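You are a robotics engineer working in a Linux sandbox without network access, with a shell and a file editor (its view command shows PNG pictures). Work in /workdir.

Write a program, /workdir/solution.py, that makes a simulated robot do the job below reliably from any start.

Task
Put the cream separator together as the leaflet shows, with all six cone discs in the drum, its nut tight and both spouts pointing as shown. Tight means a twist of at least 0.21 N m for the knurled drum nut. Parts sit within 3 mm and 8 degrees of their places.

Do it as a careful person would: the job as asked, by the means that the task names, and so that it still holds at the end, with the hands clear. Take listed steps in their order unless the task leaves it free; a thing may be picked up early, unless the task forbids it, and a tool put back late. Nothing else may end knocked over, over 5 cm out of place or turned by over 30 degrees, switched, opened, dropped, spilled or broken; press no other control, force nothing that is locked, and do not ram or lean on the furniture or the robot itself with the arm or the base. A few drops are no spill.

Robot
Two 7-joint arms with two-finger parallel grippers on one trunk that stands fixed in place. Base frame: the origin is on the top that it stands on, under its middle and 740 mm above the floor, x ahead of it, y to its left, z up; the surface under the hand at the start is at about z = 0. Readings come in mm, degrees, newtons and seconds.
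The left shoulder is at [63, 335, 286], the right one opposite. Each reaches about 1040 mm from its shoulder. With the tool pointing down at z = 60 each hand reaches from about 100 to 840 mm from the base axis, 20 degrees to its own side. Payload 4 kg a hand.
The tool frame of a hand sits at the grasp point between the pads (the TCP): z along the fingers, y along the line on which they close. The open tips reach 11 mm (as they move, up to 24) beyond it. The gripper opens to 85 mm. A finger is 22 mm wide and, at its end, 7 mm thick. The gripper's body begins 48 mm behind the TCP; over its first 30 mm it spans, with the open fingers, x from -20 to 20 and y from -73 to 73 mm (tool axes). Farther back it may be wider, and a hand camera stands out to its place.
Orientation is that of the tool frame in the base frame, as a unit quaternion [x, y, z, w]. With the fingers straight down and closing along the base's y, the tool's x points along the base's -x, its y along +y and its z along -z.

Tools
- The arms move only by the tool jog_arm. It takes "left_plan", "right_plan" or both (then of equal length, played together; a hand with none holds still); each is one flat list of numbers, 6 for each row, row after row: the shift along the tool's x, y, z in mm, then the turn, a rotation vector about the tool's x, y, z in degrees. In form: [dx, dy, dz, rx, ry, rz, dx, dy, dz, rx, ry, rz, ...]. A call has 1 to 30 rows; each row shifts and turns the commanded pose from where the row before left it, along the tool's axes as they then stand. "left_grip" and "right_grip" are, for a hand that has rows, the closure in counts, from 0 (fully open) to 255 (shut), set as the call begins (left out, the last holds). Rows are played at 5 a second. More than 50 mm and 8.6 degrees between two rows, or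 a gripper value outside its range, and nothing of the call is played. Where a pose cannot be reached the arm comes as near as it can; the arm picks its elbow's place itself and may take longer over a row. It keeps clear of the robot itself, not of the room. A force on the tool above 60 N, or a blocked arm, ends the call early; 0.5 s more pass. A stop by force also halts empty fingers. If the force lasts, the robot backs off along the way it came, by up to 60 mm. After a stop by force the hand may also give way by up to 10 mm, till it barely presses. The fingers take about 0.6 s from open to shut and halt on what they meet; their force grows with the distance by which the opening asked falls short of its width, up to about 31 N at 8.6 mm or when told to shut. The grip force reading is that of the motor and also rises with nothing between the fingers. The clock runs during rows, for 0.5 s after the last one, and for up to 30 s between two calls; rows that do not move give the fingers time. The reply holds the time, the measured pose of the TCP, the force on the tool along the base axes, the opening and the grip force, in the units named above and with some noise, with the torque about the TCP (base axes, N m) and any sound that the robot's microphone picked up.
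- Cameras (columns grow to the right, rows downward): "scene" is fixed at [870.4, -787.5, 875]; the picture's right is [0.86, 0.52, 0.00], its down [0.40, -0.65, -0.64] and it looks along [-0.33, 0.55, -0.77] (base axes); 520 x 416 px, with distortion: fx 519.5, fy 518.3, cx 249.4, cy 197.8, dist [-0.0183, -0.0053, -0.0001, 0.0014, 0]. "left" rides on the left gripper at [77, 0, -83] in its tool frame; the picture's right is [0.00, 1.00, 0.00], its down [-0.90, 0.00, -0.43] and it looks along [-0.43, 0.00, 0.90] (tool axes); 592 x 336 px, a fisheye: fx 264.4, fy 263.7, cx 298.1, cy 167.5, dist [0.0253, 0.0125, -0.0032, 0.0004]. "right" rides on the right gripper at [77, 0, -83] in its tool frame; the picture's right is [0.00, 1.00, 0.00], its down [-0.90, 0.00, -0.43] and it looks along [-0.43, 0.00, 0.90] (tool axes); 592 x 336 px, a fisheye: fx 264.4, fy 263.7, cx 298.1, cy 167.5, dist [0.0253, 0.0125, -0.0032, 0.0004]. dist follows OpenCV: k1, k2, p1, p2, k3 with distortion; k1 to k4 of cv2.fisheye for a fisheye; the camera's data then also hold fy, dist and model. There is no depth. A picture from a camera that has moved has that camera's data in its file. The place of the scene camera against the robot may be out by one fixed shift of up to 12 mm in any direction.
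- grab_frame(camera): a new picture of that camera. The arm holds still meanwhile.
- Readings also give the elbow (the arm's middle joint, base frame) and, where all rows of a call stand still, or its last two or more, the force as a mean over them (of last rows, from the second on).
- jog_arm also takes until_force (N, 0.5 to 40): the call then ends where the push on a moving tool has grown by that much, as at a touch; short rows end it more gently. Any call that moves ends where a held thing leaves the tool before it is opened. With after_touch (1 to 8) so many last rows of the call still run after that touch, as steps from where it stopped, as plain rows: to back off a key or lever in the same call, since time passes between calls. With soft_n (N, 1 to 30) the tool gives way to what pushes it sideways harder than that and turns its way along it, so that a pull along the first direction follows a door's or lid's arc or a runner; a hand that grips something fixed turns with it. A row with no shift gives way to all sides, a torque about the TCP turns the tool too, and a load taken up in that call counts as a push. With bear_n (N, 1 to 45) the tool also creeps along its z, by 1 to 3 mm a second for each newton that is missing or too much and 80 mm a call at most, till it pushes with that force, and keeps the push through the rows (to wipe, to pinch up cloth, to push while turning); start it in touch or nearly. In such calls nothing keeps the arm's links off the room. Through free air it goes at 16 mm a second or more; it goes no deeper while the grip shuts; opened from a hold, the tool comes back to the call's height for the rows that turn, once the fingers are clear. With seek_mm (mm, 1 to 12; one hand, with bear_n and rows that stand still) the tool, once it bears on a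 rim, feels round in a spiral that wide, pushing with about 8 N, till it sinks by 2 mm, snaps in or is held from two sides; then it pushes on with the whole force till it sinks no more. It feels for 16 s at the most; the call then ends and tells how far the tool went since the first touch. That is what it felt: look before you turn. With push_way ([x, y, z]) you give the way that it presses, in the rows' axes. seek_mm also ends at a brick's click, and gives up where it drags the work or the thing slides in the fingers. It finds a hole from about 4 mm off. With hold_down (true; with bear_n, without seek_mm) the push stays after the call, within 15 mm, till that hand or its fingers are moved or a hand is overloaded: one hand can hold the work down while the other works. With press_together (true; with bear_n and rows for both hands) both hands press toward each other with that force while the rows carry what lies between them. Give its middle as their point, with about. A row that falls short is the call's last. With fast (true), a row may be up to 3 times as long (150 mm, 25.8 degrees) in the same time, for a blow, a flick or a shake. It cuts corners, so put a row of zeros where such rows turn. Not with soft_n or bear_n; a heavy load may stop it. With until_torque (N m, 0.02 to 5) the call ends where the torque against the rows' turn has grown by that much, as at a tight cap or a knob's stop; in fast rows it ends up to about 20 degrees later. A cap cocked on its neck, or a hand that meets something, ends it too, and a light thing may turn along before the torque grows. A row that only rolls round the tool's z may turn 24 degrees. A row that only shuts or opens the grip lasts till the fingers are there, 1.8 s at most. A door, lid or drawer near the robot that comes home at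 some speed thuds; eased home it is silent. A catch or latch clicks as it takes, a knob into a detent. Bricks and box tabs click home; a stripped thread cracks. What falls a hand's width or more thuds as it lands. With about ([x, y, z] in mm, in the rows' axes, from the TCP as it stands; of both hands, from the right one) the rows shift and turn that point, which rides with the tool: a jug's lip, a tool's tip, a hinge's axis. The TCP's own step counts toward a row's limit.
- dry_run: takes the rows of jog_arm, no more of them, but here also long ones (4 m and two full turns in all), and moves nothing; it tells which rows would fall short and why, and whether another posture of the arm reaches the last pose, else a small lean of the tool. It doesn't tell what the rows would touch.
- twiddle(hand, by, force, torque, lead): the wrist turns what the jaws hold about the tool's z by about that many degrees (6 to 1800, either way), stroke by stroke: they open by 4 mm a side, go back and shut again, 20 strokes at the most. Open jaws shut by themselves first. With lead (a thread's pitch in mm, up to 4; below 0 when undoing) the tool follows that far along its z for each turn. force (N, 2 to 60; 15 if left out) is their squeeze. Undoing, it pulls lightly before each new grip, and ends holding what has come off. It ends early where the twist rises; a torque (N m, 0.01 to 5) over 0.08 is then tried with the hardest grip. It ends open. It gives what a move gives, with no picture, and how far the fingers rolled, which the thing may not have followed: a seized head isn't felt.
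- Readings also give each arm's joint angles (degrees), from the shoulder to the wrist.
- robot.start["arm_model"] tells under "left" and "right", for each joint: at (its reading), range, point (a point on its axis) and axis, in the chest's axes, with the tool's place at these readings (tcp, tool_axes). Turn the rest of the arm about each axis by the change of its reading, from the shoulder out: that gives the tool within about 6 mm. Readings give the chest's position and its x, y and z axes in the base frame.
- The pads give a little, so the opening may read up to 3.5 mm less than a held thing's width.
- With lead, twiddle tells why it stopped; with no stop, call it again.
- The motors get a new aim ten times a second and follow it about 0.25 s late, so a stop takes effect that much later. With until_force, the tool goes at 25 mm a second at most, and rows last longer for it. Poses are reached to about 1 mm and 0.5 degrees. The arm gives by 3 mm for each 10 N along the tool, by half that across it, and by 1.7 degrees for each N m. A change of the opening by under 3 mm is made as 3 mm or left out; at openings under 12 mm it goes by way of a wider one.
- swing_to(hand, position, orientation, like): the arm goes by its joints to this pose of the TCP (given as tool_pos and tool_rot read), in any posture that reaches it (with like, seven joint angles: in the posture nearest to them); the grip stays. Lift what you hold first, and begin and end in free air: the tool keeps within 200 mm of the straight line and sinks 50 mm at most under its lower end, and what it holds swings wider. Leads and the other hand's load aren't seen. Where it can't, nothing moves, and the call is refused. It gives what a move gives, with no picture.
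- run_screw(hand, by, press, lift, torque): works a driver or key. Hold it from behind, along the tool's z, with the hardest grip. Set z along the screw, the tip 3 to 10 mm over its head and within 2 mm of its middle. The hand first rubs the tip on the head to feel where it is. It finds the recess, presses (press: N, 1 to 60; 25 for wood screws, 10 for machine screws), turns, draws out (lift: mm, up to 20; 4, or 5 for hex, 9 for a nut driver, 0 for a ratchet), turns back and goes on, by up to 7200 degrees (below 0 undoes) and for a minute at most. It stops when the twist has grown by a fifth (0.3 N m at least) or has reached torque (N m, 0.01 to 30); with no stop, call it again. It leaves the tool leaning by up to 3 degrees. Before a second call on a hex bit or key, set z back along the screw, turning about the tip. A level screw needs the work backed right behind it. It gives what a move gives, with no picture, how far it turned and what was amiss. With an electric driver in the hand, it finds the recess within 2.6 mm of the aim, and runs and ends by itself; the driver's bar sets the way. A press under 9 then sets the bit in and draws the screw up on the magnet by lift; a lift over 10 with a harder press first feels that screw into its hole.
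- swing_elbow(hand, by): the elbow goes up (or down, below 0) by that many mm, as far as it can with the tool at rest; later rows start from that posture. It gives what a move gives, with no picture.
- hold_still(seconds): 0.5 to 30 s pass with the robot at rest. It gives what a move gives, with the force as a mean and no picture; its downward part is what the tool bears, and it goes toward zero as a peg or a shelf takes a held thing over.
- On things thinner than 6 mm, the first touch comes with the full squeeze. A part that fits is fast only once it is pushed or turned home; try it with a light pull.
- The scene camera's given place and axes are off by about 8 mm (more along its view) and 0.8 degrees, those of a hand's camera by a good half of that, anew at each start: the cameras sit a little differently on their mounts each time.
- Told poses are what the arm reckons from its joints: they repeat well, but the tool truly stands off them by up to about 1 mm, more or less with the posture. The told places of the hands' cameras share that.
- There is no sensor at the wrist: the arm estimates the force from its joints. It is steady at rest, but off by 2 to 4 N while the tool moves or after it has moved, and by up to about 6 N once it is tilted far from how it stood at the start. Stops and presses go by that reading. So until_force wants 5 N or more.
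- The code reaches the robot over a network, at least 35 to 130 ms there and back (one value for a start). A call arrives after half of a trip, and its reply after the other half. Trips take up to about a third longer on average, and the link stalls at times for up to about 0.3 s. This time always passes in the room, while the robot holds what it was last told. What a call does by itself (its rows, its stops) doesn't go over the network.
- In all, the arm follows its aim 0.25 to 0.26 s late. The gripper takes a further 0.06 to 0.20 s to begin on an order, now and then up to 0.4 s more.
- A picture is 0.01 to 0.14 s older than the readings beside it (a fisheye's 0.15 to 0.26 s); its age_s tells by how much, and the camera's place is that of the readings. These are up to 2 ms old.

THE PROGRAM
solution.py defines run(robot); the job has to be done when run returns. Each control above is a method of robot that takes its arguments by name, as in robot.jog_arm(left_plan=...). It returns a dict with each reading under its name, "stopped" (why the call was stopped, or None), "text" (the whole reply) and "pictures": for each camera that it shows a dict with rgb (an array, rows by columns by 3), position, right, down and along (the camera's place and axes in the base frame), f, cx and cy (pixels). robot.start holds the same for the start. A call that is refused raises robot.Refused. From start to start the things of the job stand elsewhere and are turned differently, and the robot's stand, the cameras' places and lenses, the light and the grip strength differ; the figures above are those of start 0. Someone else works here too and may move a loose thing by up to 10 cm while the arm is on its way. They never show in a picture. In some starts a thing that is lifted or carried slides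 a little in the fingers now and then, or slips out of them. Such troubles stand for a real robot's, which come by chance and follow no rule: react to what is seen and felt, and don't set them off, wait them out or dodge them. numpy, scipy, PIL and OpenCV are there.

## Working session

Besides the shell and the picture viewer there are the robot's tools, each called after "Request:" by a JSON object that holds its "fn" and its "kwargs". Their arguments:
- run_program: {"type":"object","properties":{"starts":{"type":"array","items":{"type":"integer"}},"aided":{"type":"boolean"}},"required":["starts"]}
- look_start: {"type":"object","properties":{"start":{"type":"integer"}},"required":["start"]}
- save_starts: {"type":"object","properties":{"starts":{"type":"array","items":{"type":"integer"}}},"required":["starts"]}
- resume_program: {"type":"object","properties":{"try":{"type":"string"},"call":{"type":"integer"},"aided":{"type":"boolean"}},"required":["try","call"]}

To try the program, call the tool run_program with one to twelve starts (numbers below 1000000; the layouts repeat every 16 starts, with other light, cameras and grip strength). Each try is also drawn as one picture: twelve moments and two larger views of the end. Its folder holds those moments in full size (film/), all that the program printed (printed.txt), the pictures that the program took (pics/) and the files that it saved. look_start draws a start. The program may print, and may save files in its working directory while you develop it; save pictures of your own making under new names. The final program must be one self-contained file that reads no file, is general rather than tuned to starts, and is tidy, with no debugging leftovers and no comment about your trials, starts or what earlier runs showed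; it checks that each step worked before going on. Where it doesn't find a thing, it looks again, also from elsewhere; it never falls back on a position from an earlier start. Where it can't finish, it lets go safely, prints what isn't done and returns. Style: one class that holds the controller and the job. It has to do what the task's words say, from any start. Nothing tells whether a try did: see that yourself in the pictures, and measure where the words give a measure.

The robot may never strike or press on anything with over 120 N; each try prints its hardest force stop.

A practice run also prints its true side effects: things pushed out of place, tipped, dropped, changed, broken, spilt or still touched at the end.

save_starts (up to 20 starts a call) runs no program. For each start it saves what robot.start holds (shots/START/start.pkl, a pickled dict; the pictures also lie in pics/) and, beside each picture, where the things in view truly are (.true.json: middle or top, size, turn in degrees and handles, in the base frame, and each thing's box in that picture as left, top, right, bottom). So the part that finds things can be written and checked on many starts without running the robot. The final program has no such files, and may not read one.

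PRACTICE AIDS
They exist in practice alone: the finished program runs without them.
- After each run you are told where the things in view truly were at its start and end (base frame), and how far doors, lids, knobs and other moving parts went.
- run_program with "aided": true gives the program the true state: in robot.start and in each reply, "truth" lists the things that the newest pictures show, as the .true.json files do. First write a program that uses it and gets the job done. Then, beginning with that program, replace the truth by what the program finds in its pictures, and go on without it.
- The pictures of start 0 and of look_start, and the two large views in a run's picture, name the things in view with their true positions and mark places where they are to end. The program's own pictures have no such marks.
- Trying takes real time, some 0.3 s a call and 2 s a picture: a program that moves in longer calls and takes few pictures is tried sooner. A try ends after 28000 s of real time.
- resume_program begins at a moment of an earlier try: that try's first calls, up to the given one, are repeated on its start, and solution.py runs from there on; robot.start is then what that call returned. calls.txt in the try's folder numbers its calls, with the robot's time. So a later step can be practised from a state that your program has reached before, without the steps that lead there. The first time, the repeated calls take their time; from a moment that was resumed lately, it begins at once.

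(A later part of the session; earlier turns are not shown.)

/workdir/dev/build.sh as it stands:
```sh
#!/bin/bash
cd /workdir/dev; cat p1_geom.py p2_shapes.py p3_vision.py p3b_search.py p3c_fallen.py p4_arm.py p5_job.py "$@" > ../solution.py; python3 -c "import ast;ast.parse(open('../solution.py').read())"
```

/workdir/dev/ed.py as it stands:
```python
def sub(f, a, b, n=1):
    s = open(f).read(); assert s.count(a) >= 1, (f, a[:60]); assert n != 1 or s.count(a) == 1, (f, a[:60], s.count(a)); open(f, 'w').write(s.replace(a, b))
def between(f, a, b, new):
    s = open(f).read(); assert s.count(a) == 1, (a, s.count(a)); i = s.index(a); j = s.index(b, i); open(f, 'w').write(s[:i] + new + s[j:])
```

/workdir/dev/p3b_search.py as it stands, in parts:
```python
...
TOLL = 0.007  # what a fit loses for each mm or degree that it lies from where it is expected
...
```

```bash
cd /workdir/dev; cat p3b_search.py; cat x_debug.py
```

```text
# ---------------------------------------------------------------------------------- searching

DIRECTIONS = 8
PAINTS = ('red', 'blue', 'yellow', 'black', 'pale')
FLAT, TIPPED = (4, 4, 0.3, 0.03, 0.03, 5), (4, 4, 1.5, 3, 3, 5)
DOUBTFUL, SURE, CLEAR = 0.3, 0.46, 0.6  # scores of a fit to a picture
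TOLL = 0.007  # what a fit loses for each mm or degree that it lies from where it is expected
CELL, MAP_CORNER, MAP_SIZE = 2, np.array([130, -760]), (340, 710)


def cells_of(points):
    return tuple(np.clip((points[:, :2] - MAP_CORNER) / CELL + 0.5, 0,
                         np.subtract(MAP_SIZE, 1)).astype(int).T)


def height_map(bodies, margin):
    """The height of the bodies over the table top, each grown sideways by the margin."""
    heights = np.zeros(MAP_SIZE, np.float32)
    for shape, pose in bodies:
        points = apply(pose, skin_of(shape))
        np.maximum.at(heights, cells_of(points), points[:, 2])
    size = 2 * round(margin / CELL) + 1
    return cv2.dilate(heights, cv2.getStructuringElement(cv2.MORPH_ELLIPSE, (size, size)))


def headroom(heights, tool, points):
    """How far the points, which ride with the tool, stay above everything beneath them."""
    points = apply(tool, points)
    return (points[:, 2] - heights[cells_of(points)]).min()


def tones(image):
    """Redness, blueness and brightness on a scale that the exposure only shifts."""
    red, green, blue = np.moveaxis(np.log(image + 8), -1, 0)
    return np.stack([red - green, blue - green, (red + green + blue) / 3], -1)


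def paint_shares(view, colours):
    """How much these colours look like each of the paints, against the wood round them."""
    red, blue, bright = np.moveaxis(tones(colours) - view.wood, -1, 0)
    shares = [np.minimum(red - 0.08, blue + red + 0.05 - 0.15) / 0.15,
              np.minimum(blue - 0.15, -red - 0.1) / 0.1,
              np.minimum((-blue - 0.08) / 0.15, (0.15 - red) / 0.1),
              np.minimum((-bright - 0.45) / 0.4, (0.4 - np.abs(red)) / 0.2),
              np.minimum(blue - 0.04, 0.02 - red) / 0.07 * (bright > -0.1) * (red > -0.2)]
    return np.clip(shares, 0, 1)


def open_pixels(view, bodies, boards):
    """Which pixels show neither the camera's own hand, nor a body, nor a board's edge."""
    mask = np.ones(view.image.shape[:2], np.uint8)
    for group, margin in ((view.hand_bodies, 11), (bodies, 5)):
        for shape, pose in group:
            for piece in shape:
                pixels = project(view, apply(pose, skin_of([piece])[::3])).astype(np.int32)
                cv2.fillConvexPoly(mask, cv2.convexHull(pixels), 0)
        mask = cv2.erode(mask, np.ones((margin, margin), np.uint8))
    for (piece,), pose in boards:
        edges = project(view, apply(pose @ piece.pose, piece.creases))
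        cv2.polylines(mask, list(edges.round().astype(np.int32)), True, 0, 3)
    return mask


def layers_of(views, bodies, boards=()):
    """A function that gives, for a height, maps of the edges and paints that would lie there.

    The bodies and the boards' edges are known already, and are left out.
    """
    xs, ys = (corner + CELL * np.arange(size) for corner, size in zip(MAP_CORNER, MAP_SIZE))
    masks = [open_pixels(view, bodies, boards) for view in views]
    angles = np.arange(DIRECTIONS)[:, None, None] * np.float32(2 * np.pi / DIRECTIONS)

    @functools.cache
    def layer(height):
        total = np.zeros((DIRECTIONS + len(PAINTS), len(xs), len(ys)), np.float32)
        weights = np.full(total.shape[1:], 0.01, np.float32)
        for view, mask in zip(views, masks):
            near = slice(*np.searchsorted(ys, view.pose[1, 3] + np.array([-330, 330])))
            if near.stop - near.start < 3:
                continue
            points = np.stack(np.meshgrid(xs, ys[near], [height], indexing='ij'), -1)[:, :, 0]
            pixels = project(view, points)
            weight = unit(view.pose[:3, 3] - points)[..., 2] ** 4
            weight *= in_picture(view, pixels) * sample(mask, pixels)
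            plan = sample(view.image, pixels)
            gx, gy = (cv2.Sobel(plan, -1, 1 - k, k, scale=1 / 8) for k in (1, 0))
            xx, yy, xy = ((a * b).sum(2) for a, b in ((gx, gx), (gy, gy), (gx, gy)))
            squared = (xx + yy) / 2 + (xx - yy) / 2 * np.cos(angles) + xy * np.sin(angles)
            across = np.sqrt(np.abs(squared))
            excess = np.maximum(across - np.roll(across, DIRECTIONS // 2, axis=0), 0) ** 2
            edges = [e - cv2.blur(e, (11, 11)) for e in excess / (excess + 8 ** 2)]
            total[:, :, near] += weight * np.concatenate([edges, paint_shares(view, plan)])
            weights[:, near] += weight
        return (total / weights * 100).astype(np.int8)

    return layer


def painted(shape, pose, eye, others=()):
    """Points on a shape's coloured faces that the eye sees, and the numbers of their paints."""
    points, paints = [np.zeros((0, 3))], []
    for piece in shape:
        if piece.paint in PAINTS:
            spots, normals = surface(piece, pose, 150)
            spots = spots[(unit(eye - spots) * normals).sum(1) > 0.3]
            points.append(spots[~hidden(spots, eye, [(shape, pose), *others])][:25])
            paints += [PAINTS.index(piece.paint)] * len(points[-1])
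    return np.vstack(points), np.array(paints, int)


def overlap(*offset):
    """The part of the map that is still on it after a shift back by so many cells."""
    return tuple(slice(max(k, 0), size + min(k, 0)) for k, size in zip(offset, MAP_SIZE))


def candidates(layer, shape, attitudes, free, count=8):
    """The likeliest poses of a shape in the free cells of the map.

    Each attitude is a pose at the origin and the yaws by which it is tried.
    """
    best, which, poses = np.full(MAP_SIZE, -1, np.float32), np.zeros(MAP_SIZE, int), []
    for rest, yaws in attitudes:
        eye = apply(rest, shape[0].middle) + 3000 * Z
        edges, directions = (
            np.vstack([a[::len(a) // 70 + 1] for a in arrays])
            for arrays in zip(*(outline([piece], rest, eye, [(shape, rest)]) for piece in shape)))
        spots, paints = painted(shape, rest, eye)
        for yaw in yaws:
            normals = np.round((bearing(directions.T) + yaw + 90) / 180 * DIRECTIONS).astype(int)
            score = np.zeros(MAP_SIZE, np.float32)
            for points, maps, weight in ((edges, normals % DIRECTIONS, 1),
                                         (spots, paints + DIRECTIONS, 0.2)):
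                total = np.zeros(MAP_SIZE, np.int16)
                cells = np.round(apply(turn(Z * yaw), points) / (CELL, CELL, 5)).astype(int)
                for (i, j, level), k in zip(cells, maps):
                    total[overlap(-i, -j)] += layer(5 * level)[k][overlap(i, j)]
                score += total * np.float32(weight / max(len(points), 1))
            which[score > best] = len(poses)
            best = np.maximum(best, score)
            poses.append(turn(Z * yaw) @ rest)
    best[~free] = -1
    for _ in range(count):
        row, column = (int(c) for c in np.unravel_index(best.argmax(), MAP_SIZE))
        yield shift(*(MAP_CORNER + (row * CELL, column * CELL)), 0) @ poses[which[row, column]]
        cv2.circle(best, (column, row), 10, -1, -1)


def paint_match(views, shape, pose, others=()):
    """The share of a shape's coloured faces that show their paint in the views."""
    shares = []
    for view in views:
        points, paints = painted(shape, pose, view.pose[:3, 3], [*others, *view.hand_bodies])
        pixels = project(view, points)
        seen = in_picture(view, pixels)
        if seen.any():
            colours = sample(view.image, pixels[None, seen])[0]
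            shares += list(paint_shares(view, colours)[paints[seen], np.arange(seen.sum())])
    return np.mean(shares) if shares else 0.0


def darkest(views, pose, others):
    """The sealing ring's pose, shifted to where its face is darkest.

    Edges alone mislead on the drum bottom, whose rim and step are just as wide as the ring.
    """
    offsets, brightness = grid((12, 0.5), (12, 0.5), (0, 1)), 0
    face = apply(pose, np.array([radius * heading(angle) + 4 * Z
                                 for radius in (25, 28) for angle in range(0, 360, 6)]))
    for view in views:
        seen = face[~hidden(face, view.pose[:3, 3], [*others, *view.hand_bodies])]
        if len(seen):
            brightness += sample(view.image, project(view, seen[:, None] + offsets)).max(2).sum(0)
    return shift(offsets[(brightness + 0.01 * norm(offsets)).argmin()]) @ pose


def blackness(views, kind, pose, others):
    """A factor on the score of a fit: small for a sealing ring that doesn't look black."""
    if kind != 'sealing ring':
        return 1
    return min(0.4 + 2 * paint_match(views, SHAPES[kind], pose, others), 1)


def own_up(pose):
    """The direction of that axis of a thing which points upward."""
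    axis = np.abs(pose[2, :3]).argmax()
    return pose[:3, axis] * np.sign(pose[2, axis])


def resting(kind, pose, floor=0):
    return raised(pose, floor - apply(pose, skin_of(SHAPES[kind]))[:, 2].min())


def attitudes(kind):
    """The ways in which a thing may stand on the table or on a board, as candidates wants them."""
    level, all_round = np.eye(4), range(0, 360, 6)
    if kind in FIXTURES:
        return [(level, all_round if kind == 'stand' else np.arange(-15, 15.1, 1.5))]
    if kind == 'crank' or 'spout' in kind:
        lying = turn(X * 90 * (kind == 'crank'))
        return [(resting(kind, lying, floor), all_round) for floor in (0, 10)]
    skin = skin_of(SHAPES[kind])
    foot = np.hypot(*skin[skin[:, 2] < 0.1, :2].T).max()
    tilts = np.degrees(np.arcsin(np.minimum(10 / foot / np.array([2.6, 1.8, 1.25]), 0.55)))
    return [*((resting(kind, level, floor), [0]) for floor in (0, 10)),
            *((resting(kind, turn(Y * tilt)), range(0, 360, 45)) for tilt in tilts)]


def rests(shape, pose, ground):
    """The ways in which a shape can rest about there: as given, level, or over a board's edge."""
    skin = skin_of(shape)
    pivot = apply(pose, skin.mean(0))

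    def lowered(attitude):
        return raised(attitude, -headroom(ground, attitude, skin))

    level = lowered(turn(swing(own_up(pose), Z), pivot) @ pose)
    found = [pose] + [level] * bool(np.abs(level - pose).max() > 0.6 or is_tipped(pose))
    points = apply(level, skin)
    borne = points[:, 2] < ground[cells_of(points)] + 6
    if points[:, 2].min() > 0.5 and not ground[cells_of(points)].all():
        away = unit((pivot - points[borne].mean(0)) * (1, 1, 0))
        for tilt in range(2, 40, 2):
            tipped = lowered(turn(np.cross(Z, away) * tilt, pivot) @ level)
            if apply(tipped, skin)[:, 2].min() < 0.5:
                return [*found, tipped]
    return found


def is_tipped(pose):
    return angle_between(own_up(pose), Z) > 1


def nearest_views(views, pose, count=2):
    return sorted(views, key=lambda view: norm((view.pose - pose)[:2, 3]))[:count]


def other_attitudes(views, kind, guess, others):
    """The three likeliest poses of a thing about where a guess has it, in whatever attitude."""
    shape, offsets = SHAPES[kind], grid((15, 1.5), (15, 1.5), (0, 1))
    middle, nearest = skin_of(shape).mean(0), nearest_views(views, guess)
    poses = [turn(Z * yaw) @ rest for rest, yaws in attitudes(kind) for yaw in yaws]
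    poses = [shift(apply(guess - pose, middle) * (1, 1, 0)) @ pose for pose in poses]
    poses = sorted(poses, key=lambda pose: norm(rotation_vector(inverse(guess) @ pose)))[:26]
    scores = np.array([slide(nearest, shape, pose, offsets, others) for pose in poses])
    return [shift(offsets[scores[k].argmax()]) @ poses[k] for k in np.argsort(-scores.max(1))[:3]]


def best_of(*fits):
    return max(fits, key=lambda fit: fit[1])


def ranked(fits):
    return sorted(fits, key=lambda fit: -fit[1])


def rated(views, shape, pose, spread, others, reaches=(4, 3, 2)):
    """The refined pose, and a score that counts its paints as well as its edges."""
    pose, score = refine(views, shape, pose, spread, others, reaches)
    return pose, score + 0.2 * paint_match(views, shape, pose, others)


def best_fit(views, kind, guesses, ground, others):
    """The pose near one of the guesses in which a thing fits the views best, and its score."""
    shape, fits = SHAPES[kind], []
    for guess in guesses:
        nearest = nearest_views(views, guess)
        for pose in [guess] if kind in FIXTURES else rests(shape, guess, ground):
            tipped = is_tipped(pose)
            pose, score = rated(nearest, shape, pose, TIPPED if tipped else FLAT, others)
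            if tipped:
                beneath = ground[cells_of(apply(pose, skin_of(shape) * 1.15))]
                score -= 0.03 if np.ptp(beneath) > 5 else 0.1
            fits.append((pose, score))
    return best_of(*fits)


def nudged(views, shape, pose, others, offsets, turns=((0, 0, 0),), about=None, toll=0):
    """The best of the poses that one of the turns and one of the offsets give.

    about: the point about which it turns, if not its origin. toll: what each mm of offset costs.
    """
    poses = [turn(vector, pose[:3, 3] if about is None else about) @ pose for vector in turns]
    scores = np.array([slide(views, shape, turned, offsets, others) for turned in poses])
    which, where = np.unravel_index((scores - toll * norm(offsets)).argmax(), scores.shape)
    return shift(offsets[where]) @ poses[which]


def aimed(views, kind, pose, others):
    """A spout's pose, turned about its axis so that its pipe fits best, and how well that shows."""
    body, piece = SHAPES[kind]
    others, near = [([body], pose), *others], grid((1.5, 0.75), (1.5, 0.75), (0, 1))

    def merit(turned):
        return (slide(views, [piece], turned, near, others).max()
                + paint_match(views, [piece], turned, others))

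    pose = max((pose @ turn(Z * yaw) for yaw in range(0, 360, 3)), key=merit)
    spread = (0.1, 0.1, 0.5, 0.1, 0.1, 3)
    pose, score = refine(views, [piece], pose, spread, others, (4, 3, 2), pose)
    share = paint_match(views, [piece], pose, others)
    return pose, score + 0.2 * share if share > 0.18 else share


def held_part(view, shape, before, pads, swivel, others):
    """The pose of a part that may have tilted or slid between the pads, and how well it shows."""
    axes, pinch, spread = pads[:3, :3].T, pads[:3, 3], (2, 1, 1, 1, swivel, min(swivel, 1))
    pose, score = refine([view], shape, before, spread, others, (4, 2, 2), pads)
    tilted = grid((2, 1), (1, 1), (2, 1)), grid((9, 3), (2 * swivel, 3), (6, 3))
    slid = grid((14, 1), (0, 1), (14, 1)), grid((0, 1), (8 * swivel, 4), (0, 1))
    bar = score + (0.06 if score > SURE else 0.03)
    for offsets, turns in [] if score > CLEAR else [tilted] if score > SURE else [tilted, slid]:
        guess = nudged([view], shape, before, others, offsets @ axes, turns @ axes, pinch, TOLL)
        fit = refine([view], shape, guess, spread, others, (3, 2, 2), pads)
        worth = fit[1] - TOLL * norm(apply(fit[0] @ inverse(before), pinch) - pinch)
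        if worth > bar:
            (pose, score), bar = fit, worth
    return pose, score


def held_crank(view, before, others):
    """The same for the crank, whose flat arm can slide and swivel but stays square to the pads.

    Its hub tells where it is, as the long edges of the rest fit at any distance from the camera.
    """
    shape, axes, fits = SHAPES['crank'], view.tool[:3, :3].T, []
    hub, offsets = shape[:1], grid((14, 0.7), (0.6, 0.6), (14, 0.7)) @ axes
    square = turn(swing(before[:3, 2], -axes[1]), apply(before, hub[0].middle)) @ before
    for swivel in range(-24, 25, 3):
        pose = nudged([view], hub, square @ turn(Z * swivel), others, offsets)
        pose, near = refine([view], hub, pose, (2, 2, 1, 0.05, 0.05, 0.05), others, (3, 2, 2), pose)
        pose, whole = refine([view], shape, pose, (*[0.02] * 5, 2), others, (3, 2), pose)
        fits.append((pose, (near + whole) / 2 - TOLL * abs(swivel)))
    return best_of(*fits)

import pickle, time as _time, traceback, sys
np.set_printoptions(suppress=True, linewidth=200, precision=2)
def fmt(p): return f'{p[:3,3].round(1)} z{(p[:3,2][:2]*57.3).round(1)} yaw {bearing(p[:3,0]):.1f}'
class Spy:
    """counts calls, logs the unusual lines of replies"""
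    def __init__(s, robot, n=0): s.r, s.n, s.start, s.Refused = robot, n, robot.start, robot.Refused; s.truth = {}; s.last = robot.start
    def __getattr__(s, name):
        def call(**kw):
            try: L = getattr(s.r, name)(**kw)
            finally: s.n += 1
            s.last = L
            extra = [l for l in L['text'].split('\n') if l and not l.startswith(('left_', 'right_', 'chest', 'time', 'truth', 'hardest', 'stops so')) and 'joints allow' not in l]
            if extra and name != 'grab_frame': print(f'   ![{s.n}]', ' | '.join(extra).replace('the force on the tool changed by as much as was asked; the commanded pose now lies on the row\'s line, as far along as the tool got', 'touch')[:420])
            return L
        return call
_best_fit = best_fit
def best_fit(views, kind, *a):
    p, sc = _best_fit(views, kind, *a); print(f'  fit {kind} {sc:.2f}', fmt(p)); return p, sc
_fit_anyhow = fit_anyhow
def fit_anyhow(views, kind, place, extent, *a):
    p, sc = _fit_anyhow(views, kind, place, extent, *a); print(f'  anyhow e{extent} {sc:.2f}', middle_of(kind, p).round(), f'tilt {tilt_of(p):.0f}', flush=True); return p, sc
class Dev(Assembler):
    tag = ''
    def look(s):
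        v = super().look(); L = s.robot.last; hand = s.hand
        s.pname = f'p{s.robot.n:04d}_{hand[0]}_{s.tag}'.replace(' ', '_')
        pickle.dump(dict(pic=L['pictures'][hand], hand=hand, truth=L.get('truth'), read={k: x for k, x in s.state.items() if k not in ('pictures', 'truth')}, world=s.world()), open(s.pname + '.pkl', 'wb'))
        return v
    def world(s): return {k: x for k, x in vars(s).items() if k not in ('robot', 'state', 'view', 'fitted')} | {'count': len(s.fitted)}
    def snap(s, name):
        pickle.dump(s.world(), open(f'snap{s.robot.n}.pkl', 'wb')); print(f'== snap {s.robot.n} t={s.state["time"]} cpu={_time.process_time():.0f} {name}', flush=True)
    def restore(s, f):
        vars(s).update(pickle.load(open(f, 'rb'))); s.tried = []; s.lost = getattr(s, 'lost', None); [vars(t).setdefault('fallen', False) for t in s.things]; s.fitted = LEAFLET[:s.count]; s.robot.n = int(f.split('snap')[-1][:-4])
    def show(s, tag=''):
        L = s.state; h = s.hand
        print(f'  {tag} {h[0]} pos', L[h + '_tool_pos'], 'open', L[h + '_opening'], L[h + '_finger_force'], 'q', [int(x) for x in L[h + '_joint angles']], 'elb', round(L[h + '_elbow'][2] - elbow_for(h, s.tool(h))[0][2]), 'n', s.robot.n)
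    def tru(s, name, near=None):
        T = [t for t in s.robot.last.get('truth') or [] if name in t['name'] and (name != 'float' or t['name'] == name)]
        if near is not None: T = sorted(T, key=lambda t: np.linalg.norm(np.array(t['centre']) - near))[:1]
        return [f"T{t['centre']} y{t['yaw']} t{t['tilt']} z{t['foot_top_z']}" for t in T]
    def calibrate_hand(s, known):
        r = super().calibrate_hand(known); d = inverse(MOUNT) @ s.mount[s.hand]; print(f'  cal {s.hand} {r:.2f} offset', s.offset[s.hand], d[:3, 3], rotation_vector(d), fmt(s.stand), s.tru('stand')); return r
    def survey(s): s.tag = 'survey'; super().survey(); s.snap('survey')
    def plan(s, step, thing):
        p = super().plan(step, thing); print(*((f'  plan {p.hand} merit {p.merit:.1f} wide {p.wide:.0f} grip {p.grip.width}/{p.grip.tips} lean {lean_of(p.grasp):.0f}', fmt(thing.pose @ p.grasp)) if p else ['  NO PLAN'])); return p
    def locate(s, thing):
        try: r = super().locate(thing); print(f'  moved {r:.1f}', end=''); return r
        finally: print('  loc', s.pname, s.tru(thing.kind, thing.pose[:3, 3]))
    def pick(s, step): super().pick(step); s.show('picked')
    def unfold(s): s.show('unfold'); super().unfold(); s.show('unfolded')
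    def sight_load(s, view, sw):
        a = s.load.held; r = super().sight_load(view, sw); d = s.load.held @ inverse(a)
        print(f'  held {r:.2f} d', (s.load.held - a)[:3, 3].round(1), rotation_vector(d).round(1), 'open', s.opening(), s.pname, s.tru(s.load.kind, s.tool()[:3, 3]), (view.tool @ s.load.held)[:3, 3].round(1)); return r
    def sight_machine(s, view, others):
        b = s.stand; r = super().sight_machine(view, others); print(f'  stand {r:.2f} d', (s.stand - b)[:3, 3].round(1), 'drift', s.drift()[:2].round(1), f'yaw {bearing(s.stand[:3,0]):.1f}', s.tru('stand')); return r
    def push(s, goal, way, force):
        r = super().push(goal, way, force); print(f'  push short {r:.1f} off', (s.tool() - goal)[:3, 3].round(1), 'F', s.state[s.hand + '_force'], 'n', s.robot.n); return r
    def lift_ring(s, step):
        o = s.opening()
        try: super().lift_ring(step)
        finally: print('  ring', o, s.opening(), s.pname, s.tru('ring'))
    def sight_seated(s, step, height=0):
        r = super().sight_seated(step, height); seat = s.stand @ step.seat
        print(f'  check {LAST[0]:.2f}', fmt(inverse(seat) @ r), f'misfit {misfit(step, inverse(s.stand) @ r):.1f}', 'abs', (r[:2, 3] - s.axis[:2]).round(1), s.pname, s.tru(step.kind, seat[:3, 3] + 8 * Z)); return r
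    def meeting(s, *a):
        p = super().meeting(*a)
        if s.load: print(*((f'  meeting {p.hand} merit {p.merit:.1f} wide {p.wide:.0f} grip {p.grip.width} lean {lean_of(p.grasp):.0f} tilts {lean_of(p.pose @ inverse(a[3])):.0f} {lean_of(p.pose @ p.grasp):.0f}',) if p else ['  NO MEETING']))
        return p
    def sight_offered(s, thing, views):
        a = thing.pose; s.show('offered')
        with s.other_hand(): s.show('taker')
        r = super().sight_offered(thing, views); print(f'  offered {r:.2f} d', (thing.pose - a)[:3, 3].round(1), rotation_vector(thing.pose @ inverse(a)).round(1), s.pname, s.tru(thing.kind, a[:3, 3]), middle_of(thing.kind, thing.pose).round(1)); return r
    def hand_over(s, plan): super().hand_over(plan); s.show('handed')
    def examine(s, *a):
        p, sc = super().examine(*a); print(f'  examined {sc:.2f}', s.pname); return p, sc
    def drag(s, thing): print('  DRAG', len(list(s.ways_to_drag(thing)))); super().drag(thing); s.show('dragged')
    def set_fingers(s, o):
        super().set_fingers(o)
        if o == 0 and s.tag != 'drum nut': print('  shut', s.opening())
    def set_down(s, step, for_good=False): print('  SET DOWN'); super().set_down(step, for_good)
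    def place_for_load(s, step, for_good):
        p = super().place_for_load(step, for_good); print('  place', fmt(p), f'tilt {tilt_of(p):.0f} tool', fmt(p @ inverse(s.load.held))); return p
    def hunt(s, step, place):
        print('  HUNT', place.round()); p = super().hunt(step, place); print('  found', fmt(p), f'tilt {tilt_of(p):.0f}', s.tru(step.kind, p[:3, 3])); return p
    def fit(s, step):
        s.tag = step.kind; print('--', len(s.fitted), step.kind); super().fit(step); s.snap(step.kind)
    def recover(s, attempt):
        s.show('trouble'); print('   ', s.tru(s.tag, s.tool()[:3, 3])); s.snap('trouble'); super().recover(attempt)
LAST = [0]; _refine = refine
def refine(*a):
    r = _refine(*a); LAST[0] = r[1]; return r
def guarded(f, b):
    out = sys.stdout; sys.stdout = open('log.txt', 'w'); msg = 'finished'
    try: f()
    except Exception as e: traceback.print_exc(file=sys.stdout); msg = repr(e)[:200]; b.snap('error')
    sys.stdout.close(); sys.stdout = out
    print(len(b.fitted), 'fitted;', msg, '; t', b.state['time'], [l.strip().split(': ')[-1][4:50] for l in open('log.txt') if l.startswith(('Trying', 'Giving'))])
```

```bash
cd /workdir/dev; mkdir -p old/c20; cp p*.py x_debug.py old/c20/; cd ../runs; grep -c "does not go home" */log.txt | grep -v ":0" | tail -40; cat ../dev/r_all.py ../dev/e25.py ../dev/t72.py
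```

```text
035_start39/log.txt:3
037_start51/log.txt:1
049_start123/log.txt:1
059_start190/log.txt:14
060_start123/log.txt:4
060_start205/log.txt:3
062_start215/log.txt:1
062_start217/log.txt:6
064_start217/log.txt:1
066_start248/log.txt:5
def run(robot):
    b = Dev(Spy(robot)); guarded(b.run, b)
class Moved(Dev):
    def survey(s):
        super().survey()
        near, foot = height_map(s.bodies()[1:], 5), apply(s.stand, skin_of(SHAPES['stand']))
        old, found = s.stand, []
        for _ in range(60):
            d = heading(s.rng.uniform(0, 360)) * s.rng.uniform(55, 100)
            if not all(headroom(near, shift(k * d), foot) > -1 for k in np.linspace(0.05, 1, 14)): continue
            s.stand = shift(d) @ old; hand = s.hand; s.hand = 'left'; s.load = 1
            o = s.shift_for_room(LEAFLET[0]); s.load = None; s.hand = hand; s.stand = old
            if min(slack('right', shift(k * d) @ old @ shaft_grasp('right', old)) for k in (0, 1)) < 2: continue
            found.append((norm(o), d, o))
            if len(found) > 7: break
        if not found: print('  no free place'); return
        _, d, o = max(found, key=lambda f: (f[0] > 0) * (1 + abs(f[2][0]) / 30) + s.rng.uniform())
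        print('  INJECT', s.mode, d, 'expect', o)
        s.use('right')
        s.slide_stand(d); s.park(); print('  slid', (s.stand - old)[:3, 3], bearing(s.stand[:3, 0]) - bearing(old[:3, 0]))
        if s.mode == 'surprise': s.stand, s.axis = old, old[:3, 3]
        s.snap('injected')
    def play(s, rows, opening=None, **o):
        r = super().play(rows, opening, **o)
        if s.verbose: s.show(f'row F {s.state[s.hand + "_force"]} T {s.state[s.hand + "_wrist_torque"]}')
        return r
    verbose = False
    def slide_stand(s, d):
        s.verbose = True; old = s.stand
        try: super().slide_stand(d)
        finally: s.verbose = False; print('  SLIDE asked', d, 'got', (s.stand - old)[:3, 3], f'turn {bearing(s.stand[:3, 0]) - bearing(old[:3, 0]):.1f}')
    def make_room(s, step):
        print('  room', s.shift_for_room(step)); super().make_room(step)
def run(robot):
    b = Moved(Spy(robot))
    b.rng = np.random.default_rng(int(abs(robot.start['right_joint angles'][0] * 1000 + robot.start['pictures']['scene']['f'] * 100)))
    u = b.rng.uniform()
    b.mode = 'surprise' if u < 0.75 else 'leave'
    print(b.mode)
    LEAFLET[:] = [LEAFLET[k] for k in (0, 1)]
    guarded(b.run, b)
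"""crank: pushes needed, and how far the estimate of the hold moved"""
import glob,re,sys,numpy as np
for run in sorted(sum((glob.glob(f'/workdir/runs/{r}_start*') for r in sys.argv[1:]),[])):
    L=open(run+'/log.txt').read()
    if '-- 0 crank' not in L or 'picked' not in L: continue
    seg=L[L.index('-- 0 crank'):].split('-- 1 ')[0]; seg=seg[seg.index('picked'):]
    P=[float(a) for a,b in re.findall(r'push short ([-\d.]+) off \[([^\]]*)\]',seg) if float(a)>25 and abs(float(b.split()[1]))>20]
    D=np.array([[float(x) for x in d.split()] for d in re.findall(r'held [\d.]+ d \[([^\]]*)\]',seg)])
    S=np.array([[float(x) for x in d.split()] for d in re.findall(r'stand [\d.]+ d \[([^\]]*)\]',seg)])
    cal=re.findall(r'cal left ([\d.]+) [^\[]*\[([^\]]*)\] +\[([^\]]*)\]',L); cal=cal[-1] if cal else ['','','']
    print(run[-12:],'misses',len(P),'hold moved',D.sum(0).round(1),'first',D[0],'stand',S[-1] ,'cal',cal[0],' '.join(cal[2].split()))
```

```bash
cd /workdir/dev; cat t77.py; echo ------; cat t78.py; echo -----; cat p2_shapes.py; cat mock.py
```

```text
"""held crank: estimate from perturbed beliefs"""
exec(open('t76.py').read().split("if __name__=='__main__':\n  D")[0])
import time
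runs=[r.split('/')[-1] for r in sorted(glob.glob('/workdir/runs/06[356]_start*')+glob.glob('/workdir/runs/05[478]_start*')+glob.glob('/workdir/runs/049_start*'))][int(sys.argv[1])::2]
def err(a,b): return np.r_[(apply(a,12*Z)-apply(b,12*Z))[[0,2]],rotation_vector(a@inverse(b))[1]]
E=[]
for run in runs:
    r=first_lineup(run)
    if not r: continue
    v,b=r; others=b.bodies(without=BOARDS); h0=b.load.held.copy(); rng=np.random.default_rng(1)
    def est(h):
        b.load.held=h; sc=Assembler.sight_load(b,v,3); return b.load.held,sc
    t=time.time(); n0,sc=est(h0); t=time.time()-t; line=''
    for k in range(4):
        h=shift(rng.uniform(-6,6),0,rng.uniform(-8,4))@turn(Y*rng.uniform(-7,7),np.array([0,0,15.]))@h0
        n,s2=est(h); E.append(err(n,n0)); line+=f' {err(n,n0).round(1)}{s2:.2f}'*int((np.abs(E[-1])>(.5,.8,1.5)).any())
    print(run[:3],run[-3:],f'{sc:.2f} {t:.1f}s',err(n0,h0).round(1),'|',line,flush=True)
e=np.abs(E); print('median',np.median(e,0).round(2),'90%',np.percentile(e,90,0).round(2),'max',e.max(0).round(1))
------
"""held crank: scores over the swivel"""
exec(open('t76.py').read().split("if __name__=='__main__':\n  D")[0])
import time
runs=[r.split('/')[-1] for r in sorted(glob.glob('/workdir/runs/06[356]_start*')+glob.glob('/workdir/runs/05[478]_start*')+glob.glob('/workdir/runs/04[69]_start*'))][int(sys.argv[1])::2]
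S=range(-24,25,4)
for run in runs:
    r=first_lineup(run)
    if not r: continue
    v,b=r; others=b.bodies(without=BOARDS); shape=SHAPES['crank']; hub=shape[:1]
    before=v.tool@b.load.held; axes=v.tool[:3,:3].T; frame=v.tool.copy(); frame[:3,3]=apply(before,hub[0].middle)
    before=turn(swing(before[:3,2],-axes[1]),frame[:3,3])@before
    offs=grid((14,0.7),(0.6,0.6),(14,0.7))@axes; out=[]; t=time.time()
    for a in S:
        g=turn(axes[1]*a,frame[:3,3])@before
        g=nudged([v],hub,g,others,offs); fr=shift(apply(g,hub[0].middle)-frame[:3,3])@frame
        p,s=refine([v],hub,g,(2,1,2,.05,.05,.05),others,(3,2,2),fr)
        w=refine([v],shape,p,[0.02]*6,others,[2])[1]
        out.append((s,w,(apply(p,hub[0].middle)-frame[:3,3])@axes.T))
    k=np.argmax([o[0] for o in out]); k2=np.argmax([o[0]+o[1] for o in out])
    print(run[:3],run[-3:],' '.join(f'{o[0]*100:.0f}' for o in out),'|',' '.join(f'{o[1]*100:.0f}' for o in out),S[k],S[k2],out[k2][2].round(1),f'{time.time()-t:.1f}',flush=True)
-----


# ---------------------------------------------------------------------------------- the parts

def cup(paint, height, floor=()):
    """The wall that both spouts and the float chamber share: a skirt below and a lip on top."""
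    return solid(paint, [(40.3, 0), (43.7, 0), (43.7, height - 6), (39.7, height - 6),
                         (39.7, height - 1), (39.2, height - 0.4), (36.2, height - 0.4),
                         (36.2, height - 10), (40.3, height - 10), *floor])


def pipe(paint, height):
    return rod(paint, 7.9, 0, 59.5, at=(42, 0, height), axis=(1, 0, -0.18))


SHAPES = {
    'stand': [block('red', 59.5, 74.8, 2.5, 10, rounding=24),
              solid('red', [(0, 10), (44.7, 10), (35.5, 22), (33.5, 28), (32.5, 38), (32.5, 93.6),
                            (46, 93.6), (46, 99.6), (39.6, 99.6), (39.6, 104.4), (37.5, 106.5),
                            (0, 106.5)]),
              rod('pale', 9.1, 106.5, 111.7), block('pale', 3.8, 3.8, 111.7, 123.3),
              rod('red', 16, 28, 50, at=(0, 0, 74.4), axis=X),
              block('pale', 4.3, 4.3, 50, 81.8, at=(0, 0, 74.4), axis=X)],
    'crank': [block('red', 10.5, 10.5, 0, 24.7, rounding=1.3),
              block('red', 25.6, 6.8, 17, 24.8, at=(36.2, 0, 0)),
              solid('black', [(0, 24.8), (6.6, 24.8), (10.7, 31.5), (10.7, 63.8), (6.7, 69),
                              (0, 69)], at=(54, 0, 0))],
    'drum bottom': [solid('pale', [(0, 0), (15, 0), (15, 8), (29, 8), (29, 16), (11, 18),
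                                   (11, 31.5), (8, 31.5), (8, 79.7), (6, 83), (0, 83)])],
    'sealing ring': [solid('black', [(24, 0), (29, 0), (29, 4), (24, 4)])],
    'cone disc': [solid('pale', [(22, 0), (24, 0), (24, 1.8), (12.6, 16), (8.6, 16), (8.6, 13.5),
                                  (11, 13.5)])],
    'drum hood': [solid('pale', [(26, 0), (29.1, 0), (29.1, 28.8), (15.6, 45.3), (15.6, 49.2),
                                  (8.6, 49.2), (8.6, 45), (12, 45), (26, 27)])],
    'drum nut': [solid('yellow', [(8.3, 0), (14.1, 0), (14.1, 12), (8.3, 12)])],
    'skim milk spout': [cup('blue', 68), pipe('blue', 43.6)],
    'cream spout': [cup('yellow', 42, [(40.3, 14), (17.9, 27), (17.9, 25), (40.3, 12)]),
                    pipe('yellow', 20)],
    'float chamber': [cup('pale', 42, [(40.3, 11.7), (26.9, 11.7), (26.9, 16.7), (23, 16.7),
                                        (23, 11.7), (0, 11.7), (0, 9), (40.3, 9)])],
    'float': [solid('red', [(0, 0), (19, 0), (22, 2.6), (22, 10.8), (5.7, 12.4), (5.7, 27),
                            (4.5, 28), (0, 28)])],
    'milk tank': [solid('pale', [(40.3, 0), (43.6, 0), (43.6, 8.6), (66.5, 43.5), (70.3, 53),
                                  (74, 85), (70.6, 85), (67.2, 54), (63.5, 44.5), (42.1, 11.7),
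                                  (0, 11.7), (0, 9), (40.3, 9)]),
                  solid('pale', [(5.8, 11.7), (10, 11.7), (10, 29), (5.8, 29)])],
    'tap': [solid('black', [(0, 74.7), (7, 74.7), (10.8, 77.7), (10.8, 90.8), (8.8, 92.8),
                            (0, 92.8)]),
            rod('pale', 4.7, 0, 74.7)],
    'plinth': [rod('wood', 26.2, -12, 0)],
    'holder': [rod('wood', 14.2, 0, 22)],
    'peg': [solid('wood', [(0, -11), (14, -11), (14, 0), (7.5, 0), (7.5, 23), (0, 23)])],
    'rack': [block('wood', 160, 125, 0, 10, rounding=12)],
    'tray': [block('wood', 165, 155, 0, 10, rounding=12)],
    'leaflet': [block('pale', 160, 210, -1, 0, at=(-93, 0, 131), axis=(131, 0, 93))],
}
ON_RACK = [('rack', np.eye(4)),
           *((kind, shift(-40, 0, 22)) for kind in ('plinth', 'sealing ring')),
           *((kind, shift(-120, 85, 10)) for kind in ('holder', 'tap')),
           *((kind, shift(x, y, 21)) for x in (40, 120) for y in (85, 0, -85)
             for kind in ('peg', 'cone disc'))]
SHAPES['full rack'] = merged((SHAPES[kind], pose) for kind, pose in ON_RACK)
BOARDS, POSTS = ('rack', 'tray'), ('plinth', 'holder', 'peg')
FIXTURES = ('stand', 'full rack', 'tray', 'leaflet')


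def tip_reach(opening):
    """How far the fingertips stand beyond the tool's centre point at this opening."""
    return np.sqrt(57.15 ** 2 - (opening / 2 - 5) ** 2) - 32.5


PAD = block('black', 11, 3.35, -36.4, 0, rounding=0.3)
KNUCKLE = block('black', 20, 18, -70, -27)


def fingers(tool, opening, piece=PAD):
    """Both pads, or both knuckles, as bodies."""
    aside = opening / 2 + piece.core[1] + piece.profile[1, 0] + (0.3 if piece is PAD else 2)
    return [([piece], tool @ shift(0, side * aside, tip_reach(opening))) for side in (-1, 1)]
"""kinematic stand-in: catches crashes only"""
import sys, os, pickle, glob, numpy as np
from scipy.spatial.transform import Rotation
G={}; exec(compile(open('/workdir/solution.py').read(),'solution.py','exec'),G)
S=int(sys.argv[1]); stand,things=pickle.load(open(f'/workdir/dev/world{S}.pkl','rb'))
class Mock:
    Refused=type('Refused',(Exception,),{})
    def __init__(s,d):
        s.s=pickle.load(open('/workdir/shots/4/start.pkl','rb')); s.pic={h:pickle.load(open(f'{d}/{h[0]}_over0.pkl','rb'))['pic'] for h in('left','right')}
        s.s.update(stopped=None,text=''); s.start=dict(s.s); s.rows=0
    def pose(s,h):
        p=G['shift'](s.s[h+'_tool_pos']); p[:3,:3]=Rotation.from_quat(s.s[h+'_tool_rot']).as_matrix(); return p
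    def jog_arm(s,**k):
        for h in('left','right'):
            if h+'_plan' in k:
                p=s.pose(h); R=np.reshape(k[h+'_plan'],(-1,6)); assert len(R)<=30
                for r in R:
                    assert np.linalg.norm(r[:3])<=50 and (np.linalg.norm(r[3:])<=8.6 or np.linalg.norm(r[3:5])<1e-6 and abs(r[5])<=24),r
                    p=p@G['motion'](r)
                    if G['slack'](h,p)<-2: print('SLACK',h,round(G['slack'](h,p)),p[:3,3].round())
                s.s[h+'_elbow']=G['elbow_for'](h,p)[0]; s.s[h+'_tool_pos']=list(p[:3,3]); s.s[h+'_tool_rot']=Rotation.from_matrix(p[:3,:3]).as_quat(); s.s['time']+=.2*len(R)+.6
                if h+'_grip' in k: s.s[h+'_opening']=85.3-.3345*k[h+'_grip'] if k[h+'_grip']<255 else W[0]; s.s[h+'_finger_force']=.5
        return dict(s.s,stopped=None)
    def grab_frame(s,camera):
        P=dict(s.pic[camera]); c=s.pose(camera)@G['MOUNT']; P.update(position=c[:3,3],right=c[:3,0],down=c[:3,1],along=c[:3,2],rgb=np.full_like(P['rgb'],128))
        return dict(s.s,pictures={camera:P})
    def swing_elbow(s, **k): return s.jog_arm(**{k["hand"] + "_plan": [0] * 6})
    def swing_to(s,hand,position,orientation,**k): s.s[hand+'_tool_pos']=position; s.s[hand+'_tool_rot']=orientation; s.s[hand+'_elbow']=[0,0,900]; return dict(s.s)
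    def twiddle(s,**k): return dict(s.s,stopped='rose to the torque',**{'fingers rolled':3})
    def __getattr__(s,n): return lambda **k: dict(s.s)
W=[0]; _plan=G['Assembler'].plan
def plan(s,st,th):
    p=_plan(s,st,th)
    if p and not s.load: W[0]=p.grip.width
    return p
G['Assembler'].plan=plan; G['aimed']=lambda v,k,p,o:(p,.6)
B=[]; A=G['Assembler']; init=A.__init__
A.__init__=lambda s,r:(init(s,r),B.append(s))[0]
G['mount_from_pads']=lambda v:G['MOUNT']; G['slide']=lambda v,sh,p,o,*a,**k:-np.linalg.norm(o,axis=1)
G['nudged']=lambda v,sh,p,*a,**k:G['raised'](p,8) if len(a[1])==7*7*19 else p
G['refine']=lambda v,sh,p,*a,**k:(p,.6); G['calibrate']=lambda v,st,m:(m,st)
G['candidates']=lambda l,sh,*a,**k:[stand if sh is G['SHAPES']['stand'] else [t.pose for t in things if G['SHAPES'][t.kind] is sh or t.kind=='rack' and sh is G['SHAPES']['full rack']][0]]
G['darkest']=lambda v,p,o:p; G['blackness']=lambda *a:1
G['other_attitudes']=lambda v,k,g,o:[g]
os.makedirs('/tmp/mock',exist_ok=True); os.chdir('/tmp/mock'); G['run'](Mock('/workdir/runs/006_start4'))
```

```bash
cd /workdir/dev; export OMP_NUM_THREADS=1 OPENBLAS_NUM_THREADS=1; head -30 t76.py; python3 - <<'E'
from ed import *
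sub('p3b_search.py',"(near + whole) / 2 - TOLL * abs(swivel)))","(near + whole) / 2 - TOLL * max(swivel, -swivel / 4)))")
E
./build.sh; (timeout 500 python3 t77.py 0 > /tmp/a0.txt 2>&1 &) ; timeout 500 python3 t77.py 1 > /tmp/a1.txt 2>&1; sleep 5; cat /tmp/a0.txt /tmp/a1.txt | cut -c1-170
```

```text
"""score of the held crank along the view, for several subsets of its shape"""
exec(open('pv.py').read().split("if __name__")[0])
def first_lineup(run):
    for f in sorted(glob.glob(f'/workdir/runs/{run}/p*_crank.pkl')):
        d=pickle.load(open(f,'rb'))
        if d['world']['load'] is not None and d['world']['load'].grip.to_seat:
            v,b=pload(f)
            if lean_of(v.tool)>50: return v,b
def landscape(v,b,shape,depths,ys=0.3):
    others=b.bodies(without=BOARDS); pads=v.tool@shift(0,0,tip_reach(7.9)-5); axes,pinch=pads[:3,:3].T,pads[:3,3]
    before=v.tool@b.load.held; before=turn(swing(before[:3,2],-axes[1]),pinch)@before
    hub=apply(before,12*Z); ray=hub-v.pose[:3,3]; ray=unit(ray-axes[1]*(ray@axes[1]))
    fr=shift(hub); fr[:3,:3]=np.array([np.cross(axes[1],ray),axes[1],ray]).T
    out=[]
    for d in depths:
        p,s=refine([v],shape,shift(d*ray)@before,(3,ys,0.02,0.05,3,0.05),others,(4,2,2),shift(d*ray)@fr)
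        out.append((s,(inverse(fr)@shift(apply(p,12*Z)))[:3,3],rotation_vector(inverse(fr)@p@inverse(before)@fr)[1]))
    return out
if __name__=='__main__':
  D=np.arange(-6,13,1.5)
  for run in sys.argv[1:]:
    v,b=first_lineup(run); print(run,v.name); print('   depth',' '.join(f'{d:5.1f}' for d in D))
    for name,shape,ys in (('all',SHAPES['crank'],1),('all y',SHAPES['crank'],0.2),('hub',SHAPES['crank'][:1],1)):
        L=landscape(v,b,shape,D,ys); k=np.argmax([l[0] for l in L])
        print(f'{name:>8}',' '.join(f'{l[0]:5.2f}' for l in L),'best',L[k][1].round(1),round(L[k][2],1))
049 114 0.66 0.6s [ 0.4 -0.1  0.3] | 
049 116 0.65 0.6s [ 0.1 -0.5  0.1] | 
049 118 0.60 0.6s [0.2 3.1 4. ] | 
049 120 0.56 0.6s [-0.4  0.  -0.5] | 
049 122 0.66 0.6s [-4.2  8.7 -6.6] |  [-0.1  0.1  1.5]0.71 [-0.3  0.4  2.4]0.67
049 124 0.60 0.6s [ 0.3 -0.5 -0.5] | 
054 150 0.61 0.6s [ 0.9 -2.2  1. ] | 
054 152 0.63 0.6s [ 0.3 -0.2 -0.5] | 
054 154 0.72 0.6s [ 0.  0. -0.] | 
054 156 0.66 0.6s [ 0.2 -0.2  0.1] | 
054 158 0.59 0.6s [-0.2  0.2  0.4] |  [ 0.4 -0.9  0.3]0.59
054 160 0.71 0.6s [3.4 3.1 3.4] | 
057 151 0.60 0.6s [ 0.3 -0.3 -0. ] | 
057 172 0.61 0.6s [-0.3  0.1  0.4] | 
057 174 0.68 0.6s [ 0.4 -0.4  0.1] | 
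057 176 0.63 0.6s [-0.2  0.6  0. ] | 
057 178 0.55 0.6s [ 0.7 -0.7 -0. ] | 
057 180 0.64 0.6s [ 0.2 -0.3  0.1] | 
058 174 0.72 0.6s [0.9 2.  0.7] | 
058 179 0.60 0.7s [ 0.7  0.4 -0.2] | 
058 182 0.64 0.6s [ 0.1  0.2 -0.1] | 
058 184 0.64 0.7s [-0.1  0.7 -0.7] |  [ 0.6 -0.7 -4.2]0.62 [ 0.3 -0.8  0.5]0.63
058 186 0.57 0.7s [ 0.  -1.7  2.8] | 
058 188 0.61 0.7s [-0.  -0.4  0.1] | 
063 212 0.71 0.6s [-0.3  0.3  0.1] | 
063 216 0.64 0.6s [ 0.5 -0.3  0.1] |  [-0.1  0.4 -1.5]0.64
063 221 0.62 0.6s [ 0.4 -0.5 -0.2] | 
063 223 0.68 0.6s [ 0.2 -0.2  0.3] | 
063 225 0.62 0.6s [ 0.4 -0.4  0.4] | 
065 227 0.60 0.8s [ 0.4 -0.5  0.3] | 
065 229 0.68 0.6s [ 0.8 -0.7  0.1] | 
065 231 0.63 0.7s [ 0.4 -0.6  0.3] | 
065 233 0.70 0.6s [-0.6  2.5  1.5] | 
065 235 0.66 0.6s [ 0.8 -0.6 -0.3] | 
065 237 0.64 0.6s [-0.2  0.2  0.3] | 
066 239 0.52 0.7s [0.  0.4 0.5] |  [ 0.1  0.2 -5.4]0.53
066 241 0.64 0.7s [ 0.4 -0.7 -0.1] | 
066 243 0.64 0.7s [0.  0.4 0. ] |  [ 0.5 -0.9 -0.1]0.62 [ 0.5 -0.9  0.1]0.61
066 245 0.65 0.6s [ 0.5 -0.9  0.2] | 
066 247 0.71 0.7s [ 0.3 -0.1  0.2] | 
066 249 0.54 0.9s [ 0.6 -0.3  0. ] | 
median [0.09 0.19 0.14] 90% [0.22 0.46 0.49] max [0.6 0.9 5.4]
049 115 0.66 0.6s [-0.4  0.1  0.5] | 
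049 117 0.64 0.7s [ 0.3 -0.2  0.2] | 
049 119 0.61 0.6s [ 0.5 -1.2  0.1] |  [ 0.   0.1 -2.1]0.61
049 121 0.65 0.6s [-0.  -0.1  0.2] |  [ 0.   0.1 -1.6]0.65
049 123 0.61 0.6s [ 0.2 -0.7  0.2] |  [ 0.3 -0.8  0.3]0.61 [ 0.4 -0.9  0.2]0.60
049 125 0.64 0.6s [ 0.5  0.5 -0.3] | 
054 151 0.61 0.6s [ 0.6 -0.1  0. ] |  [ 0.5 -1.   0.2]0.61
054 153 0.63 0.6s [ 0.3 -0.9 -0.1] |  [ 0.   0.1 -2.2]0.62
054 155 0.68 0.6s [ 0.6 -0.7  0.1] | 
054 157 0.58 0.7s [ 0.4 -1.7  0.4] | 
054 159 0.63 0.6s [ 0.6 -1.3 -0. ] | 
054 161 0.70 0.6s [ 0.4 -0.5 -0.2] | 
057 171 0.59 0.8s [-0.1  0.8  0.3] | 
057 173 0.59 0.6s [0.  0.3 0.2] | 
057 175 0.63 0.6s [-0.1  0.   0.2] | 
057 177 0.68 0.6s [ 0.8 -0.6 -0. ] | 
057 179 0.61 0.6s [-0.1  0.8 -0.1] | 
057 181 0.65 0.6s [ 0.5 -0.3 -0.1] | 
058 175 0.70 0.6s [-0.3  0.8  0.3] |  [ 0.1 -0.1 -2.6]0.70 [ 0.1  0.  -3. ]0.68
058 180 0.60 0.8s [ 0.2 -0.2  0.2] | 
058 183 0.62 0.6s [ 0.2 -0.4  0.2] |  [-0.1  0.4 -5.7]0.62
058 185 0.62 0.6s [-0.   0.   0.4] |  [ 0.2 -0.1 -5.3]0.62
058 187 0.59 0.6s [ 0.4 -0.1 -0.3] |  [ 0.1 -0.1 -4.7]0.60
058 189 0.61 0.6s [ 0.1  0.2 -0.1] | 
063 215 0.63 0.8s [ 0.3 -0.4 -0.2] | 
063 217 0.48 0.8s [ 0.9 -0.6 -0.4] | 
063 222 0.68 0.6s [-0.7 -0.4  0.7] | 
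063 224 0.64 0.7s [ 0.3 -0.9  0.5] | 
063 226 0.65 0.7s [-0.3  0.4 -0.1] |  [-0.5  0.9 -0.2]0.67
065 228 0.69 0.8s [ 0.3 -0.5 -0.1] | 
065 230 0.69 0.7s [ 0.3 -0.6  0.5] | 
065 232 0.66 0.7s [-0.1  0.5 -0.5] | 
065 234 0.66 0.7s [-0.5  0.8  0.2] | 
065 236 0.64 0.7s [ 0.3 -0.3  0.3] | 
065 238 0.68 0.7s [0.4 3.4 3.8] | 
066 240 0.62 0.7s [-0.6  0.2  0.4] | 
066 242 0.53 0.7s [ 0.3  0.5 -0.1] |  [-0.1  0.4 -5. ]0.52 [ 0.4 -0.9  0.2]0.51
066 244 0.66 0.7s [-0.6  4.3  4. ] | 
066 246 0.70 0.7s [ 0.2 -0.2  0.2] | 
066 248 0.60 0.7s [-3.3  5.2 -1.2] |  [ 0.3 -0.6 -3.2]0.59
066 250 0.60 0.7s [-0.   0.3 -0.2] |  [ 0.4 -0.9 -0.2]0.61
median [0.09 0.19 0.15] 90% [0.24 0.58 0.99] max [0.5 1.  5.7]
```

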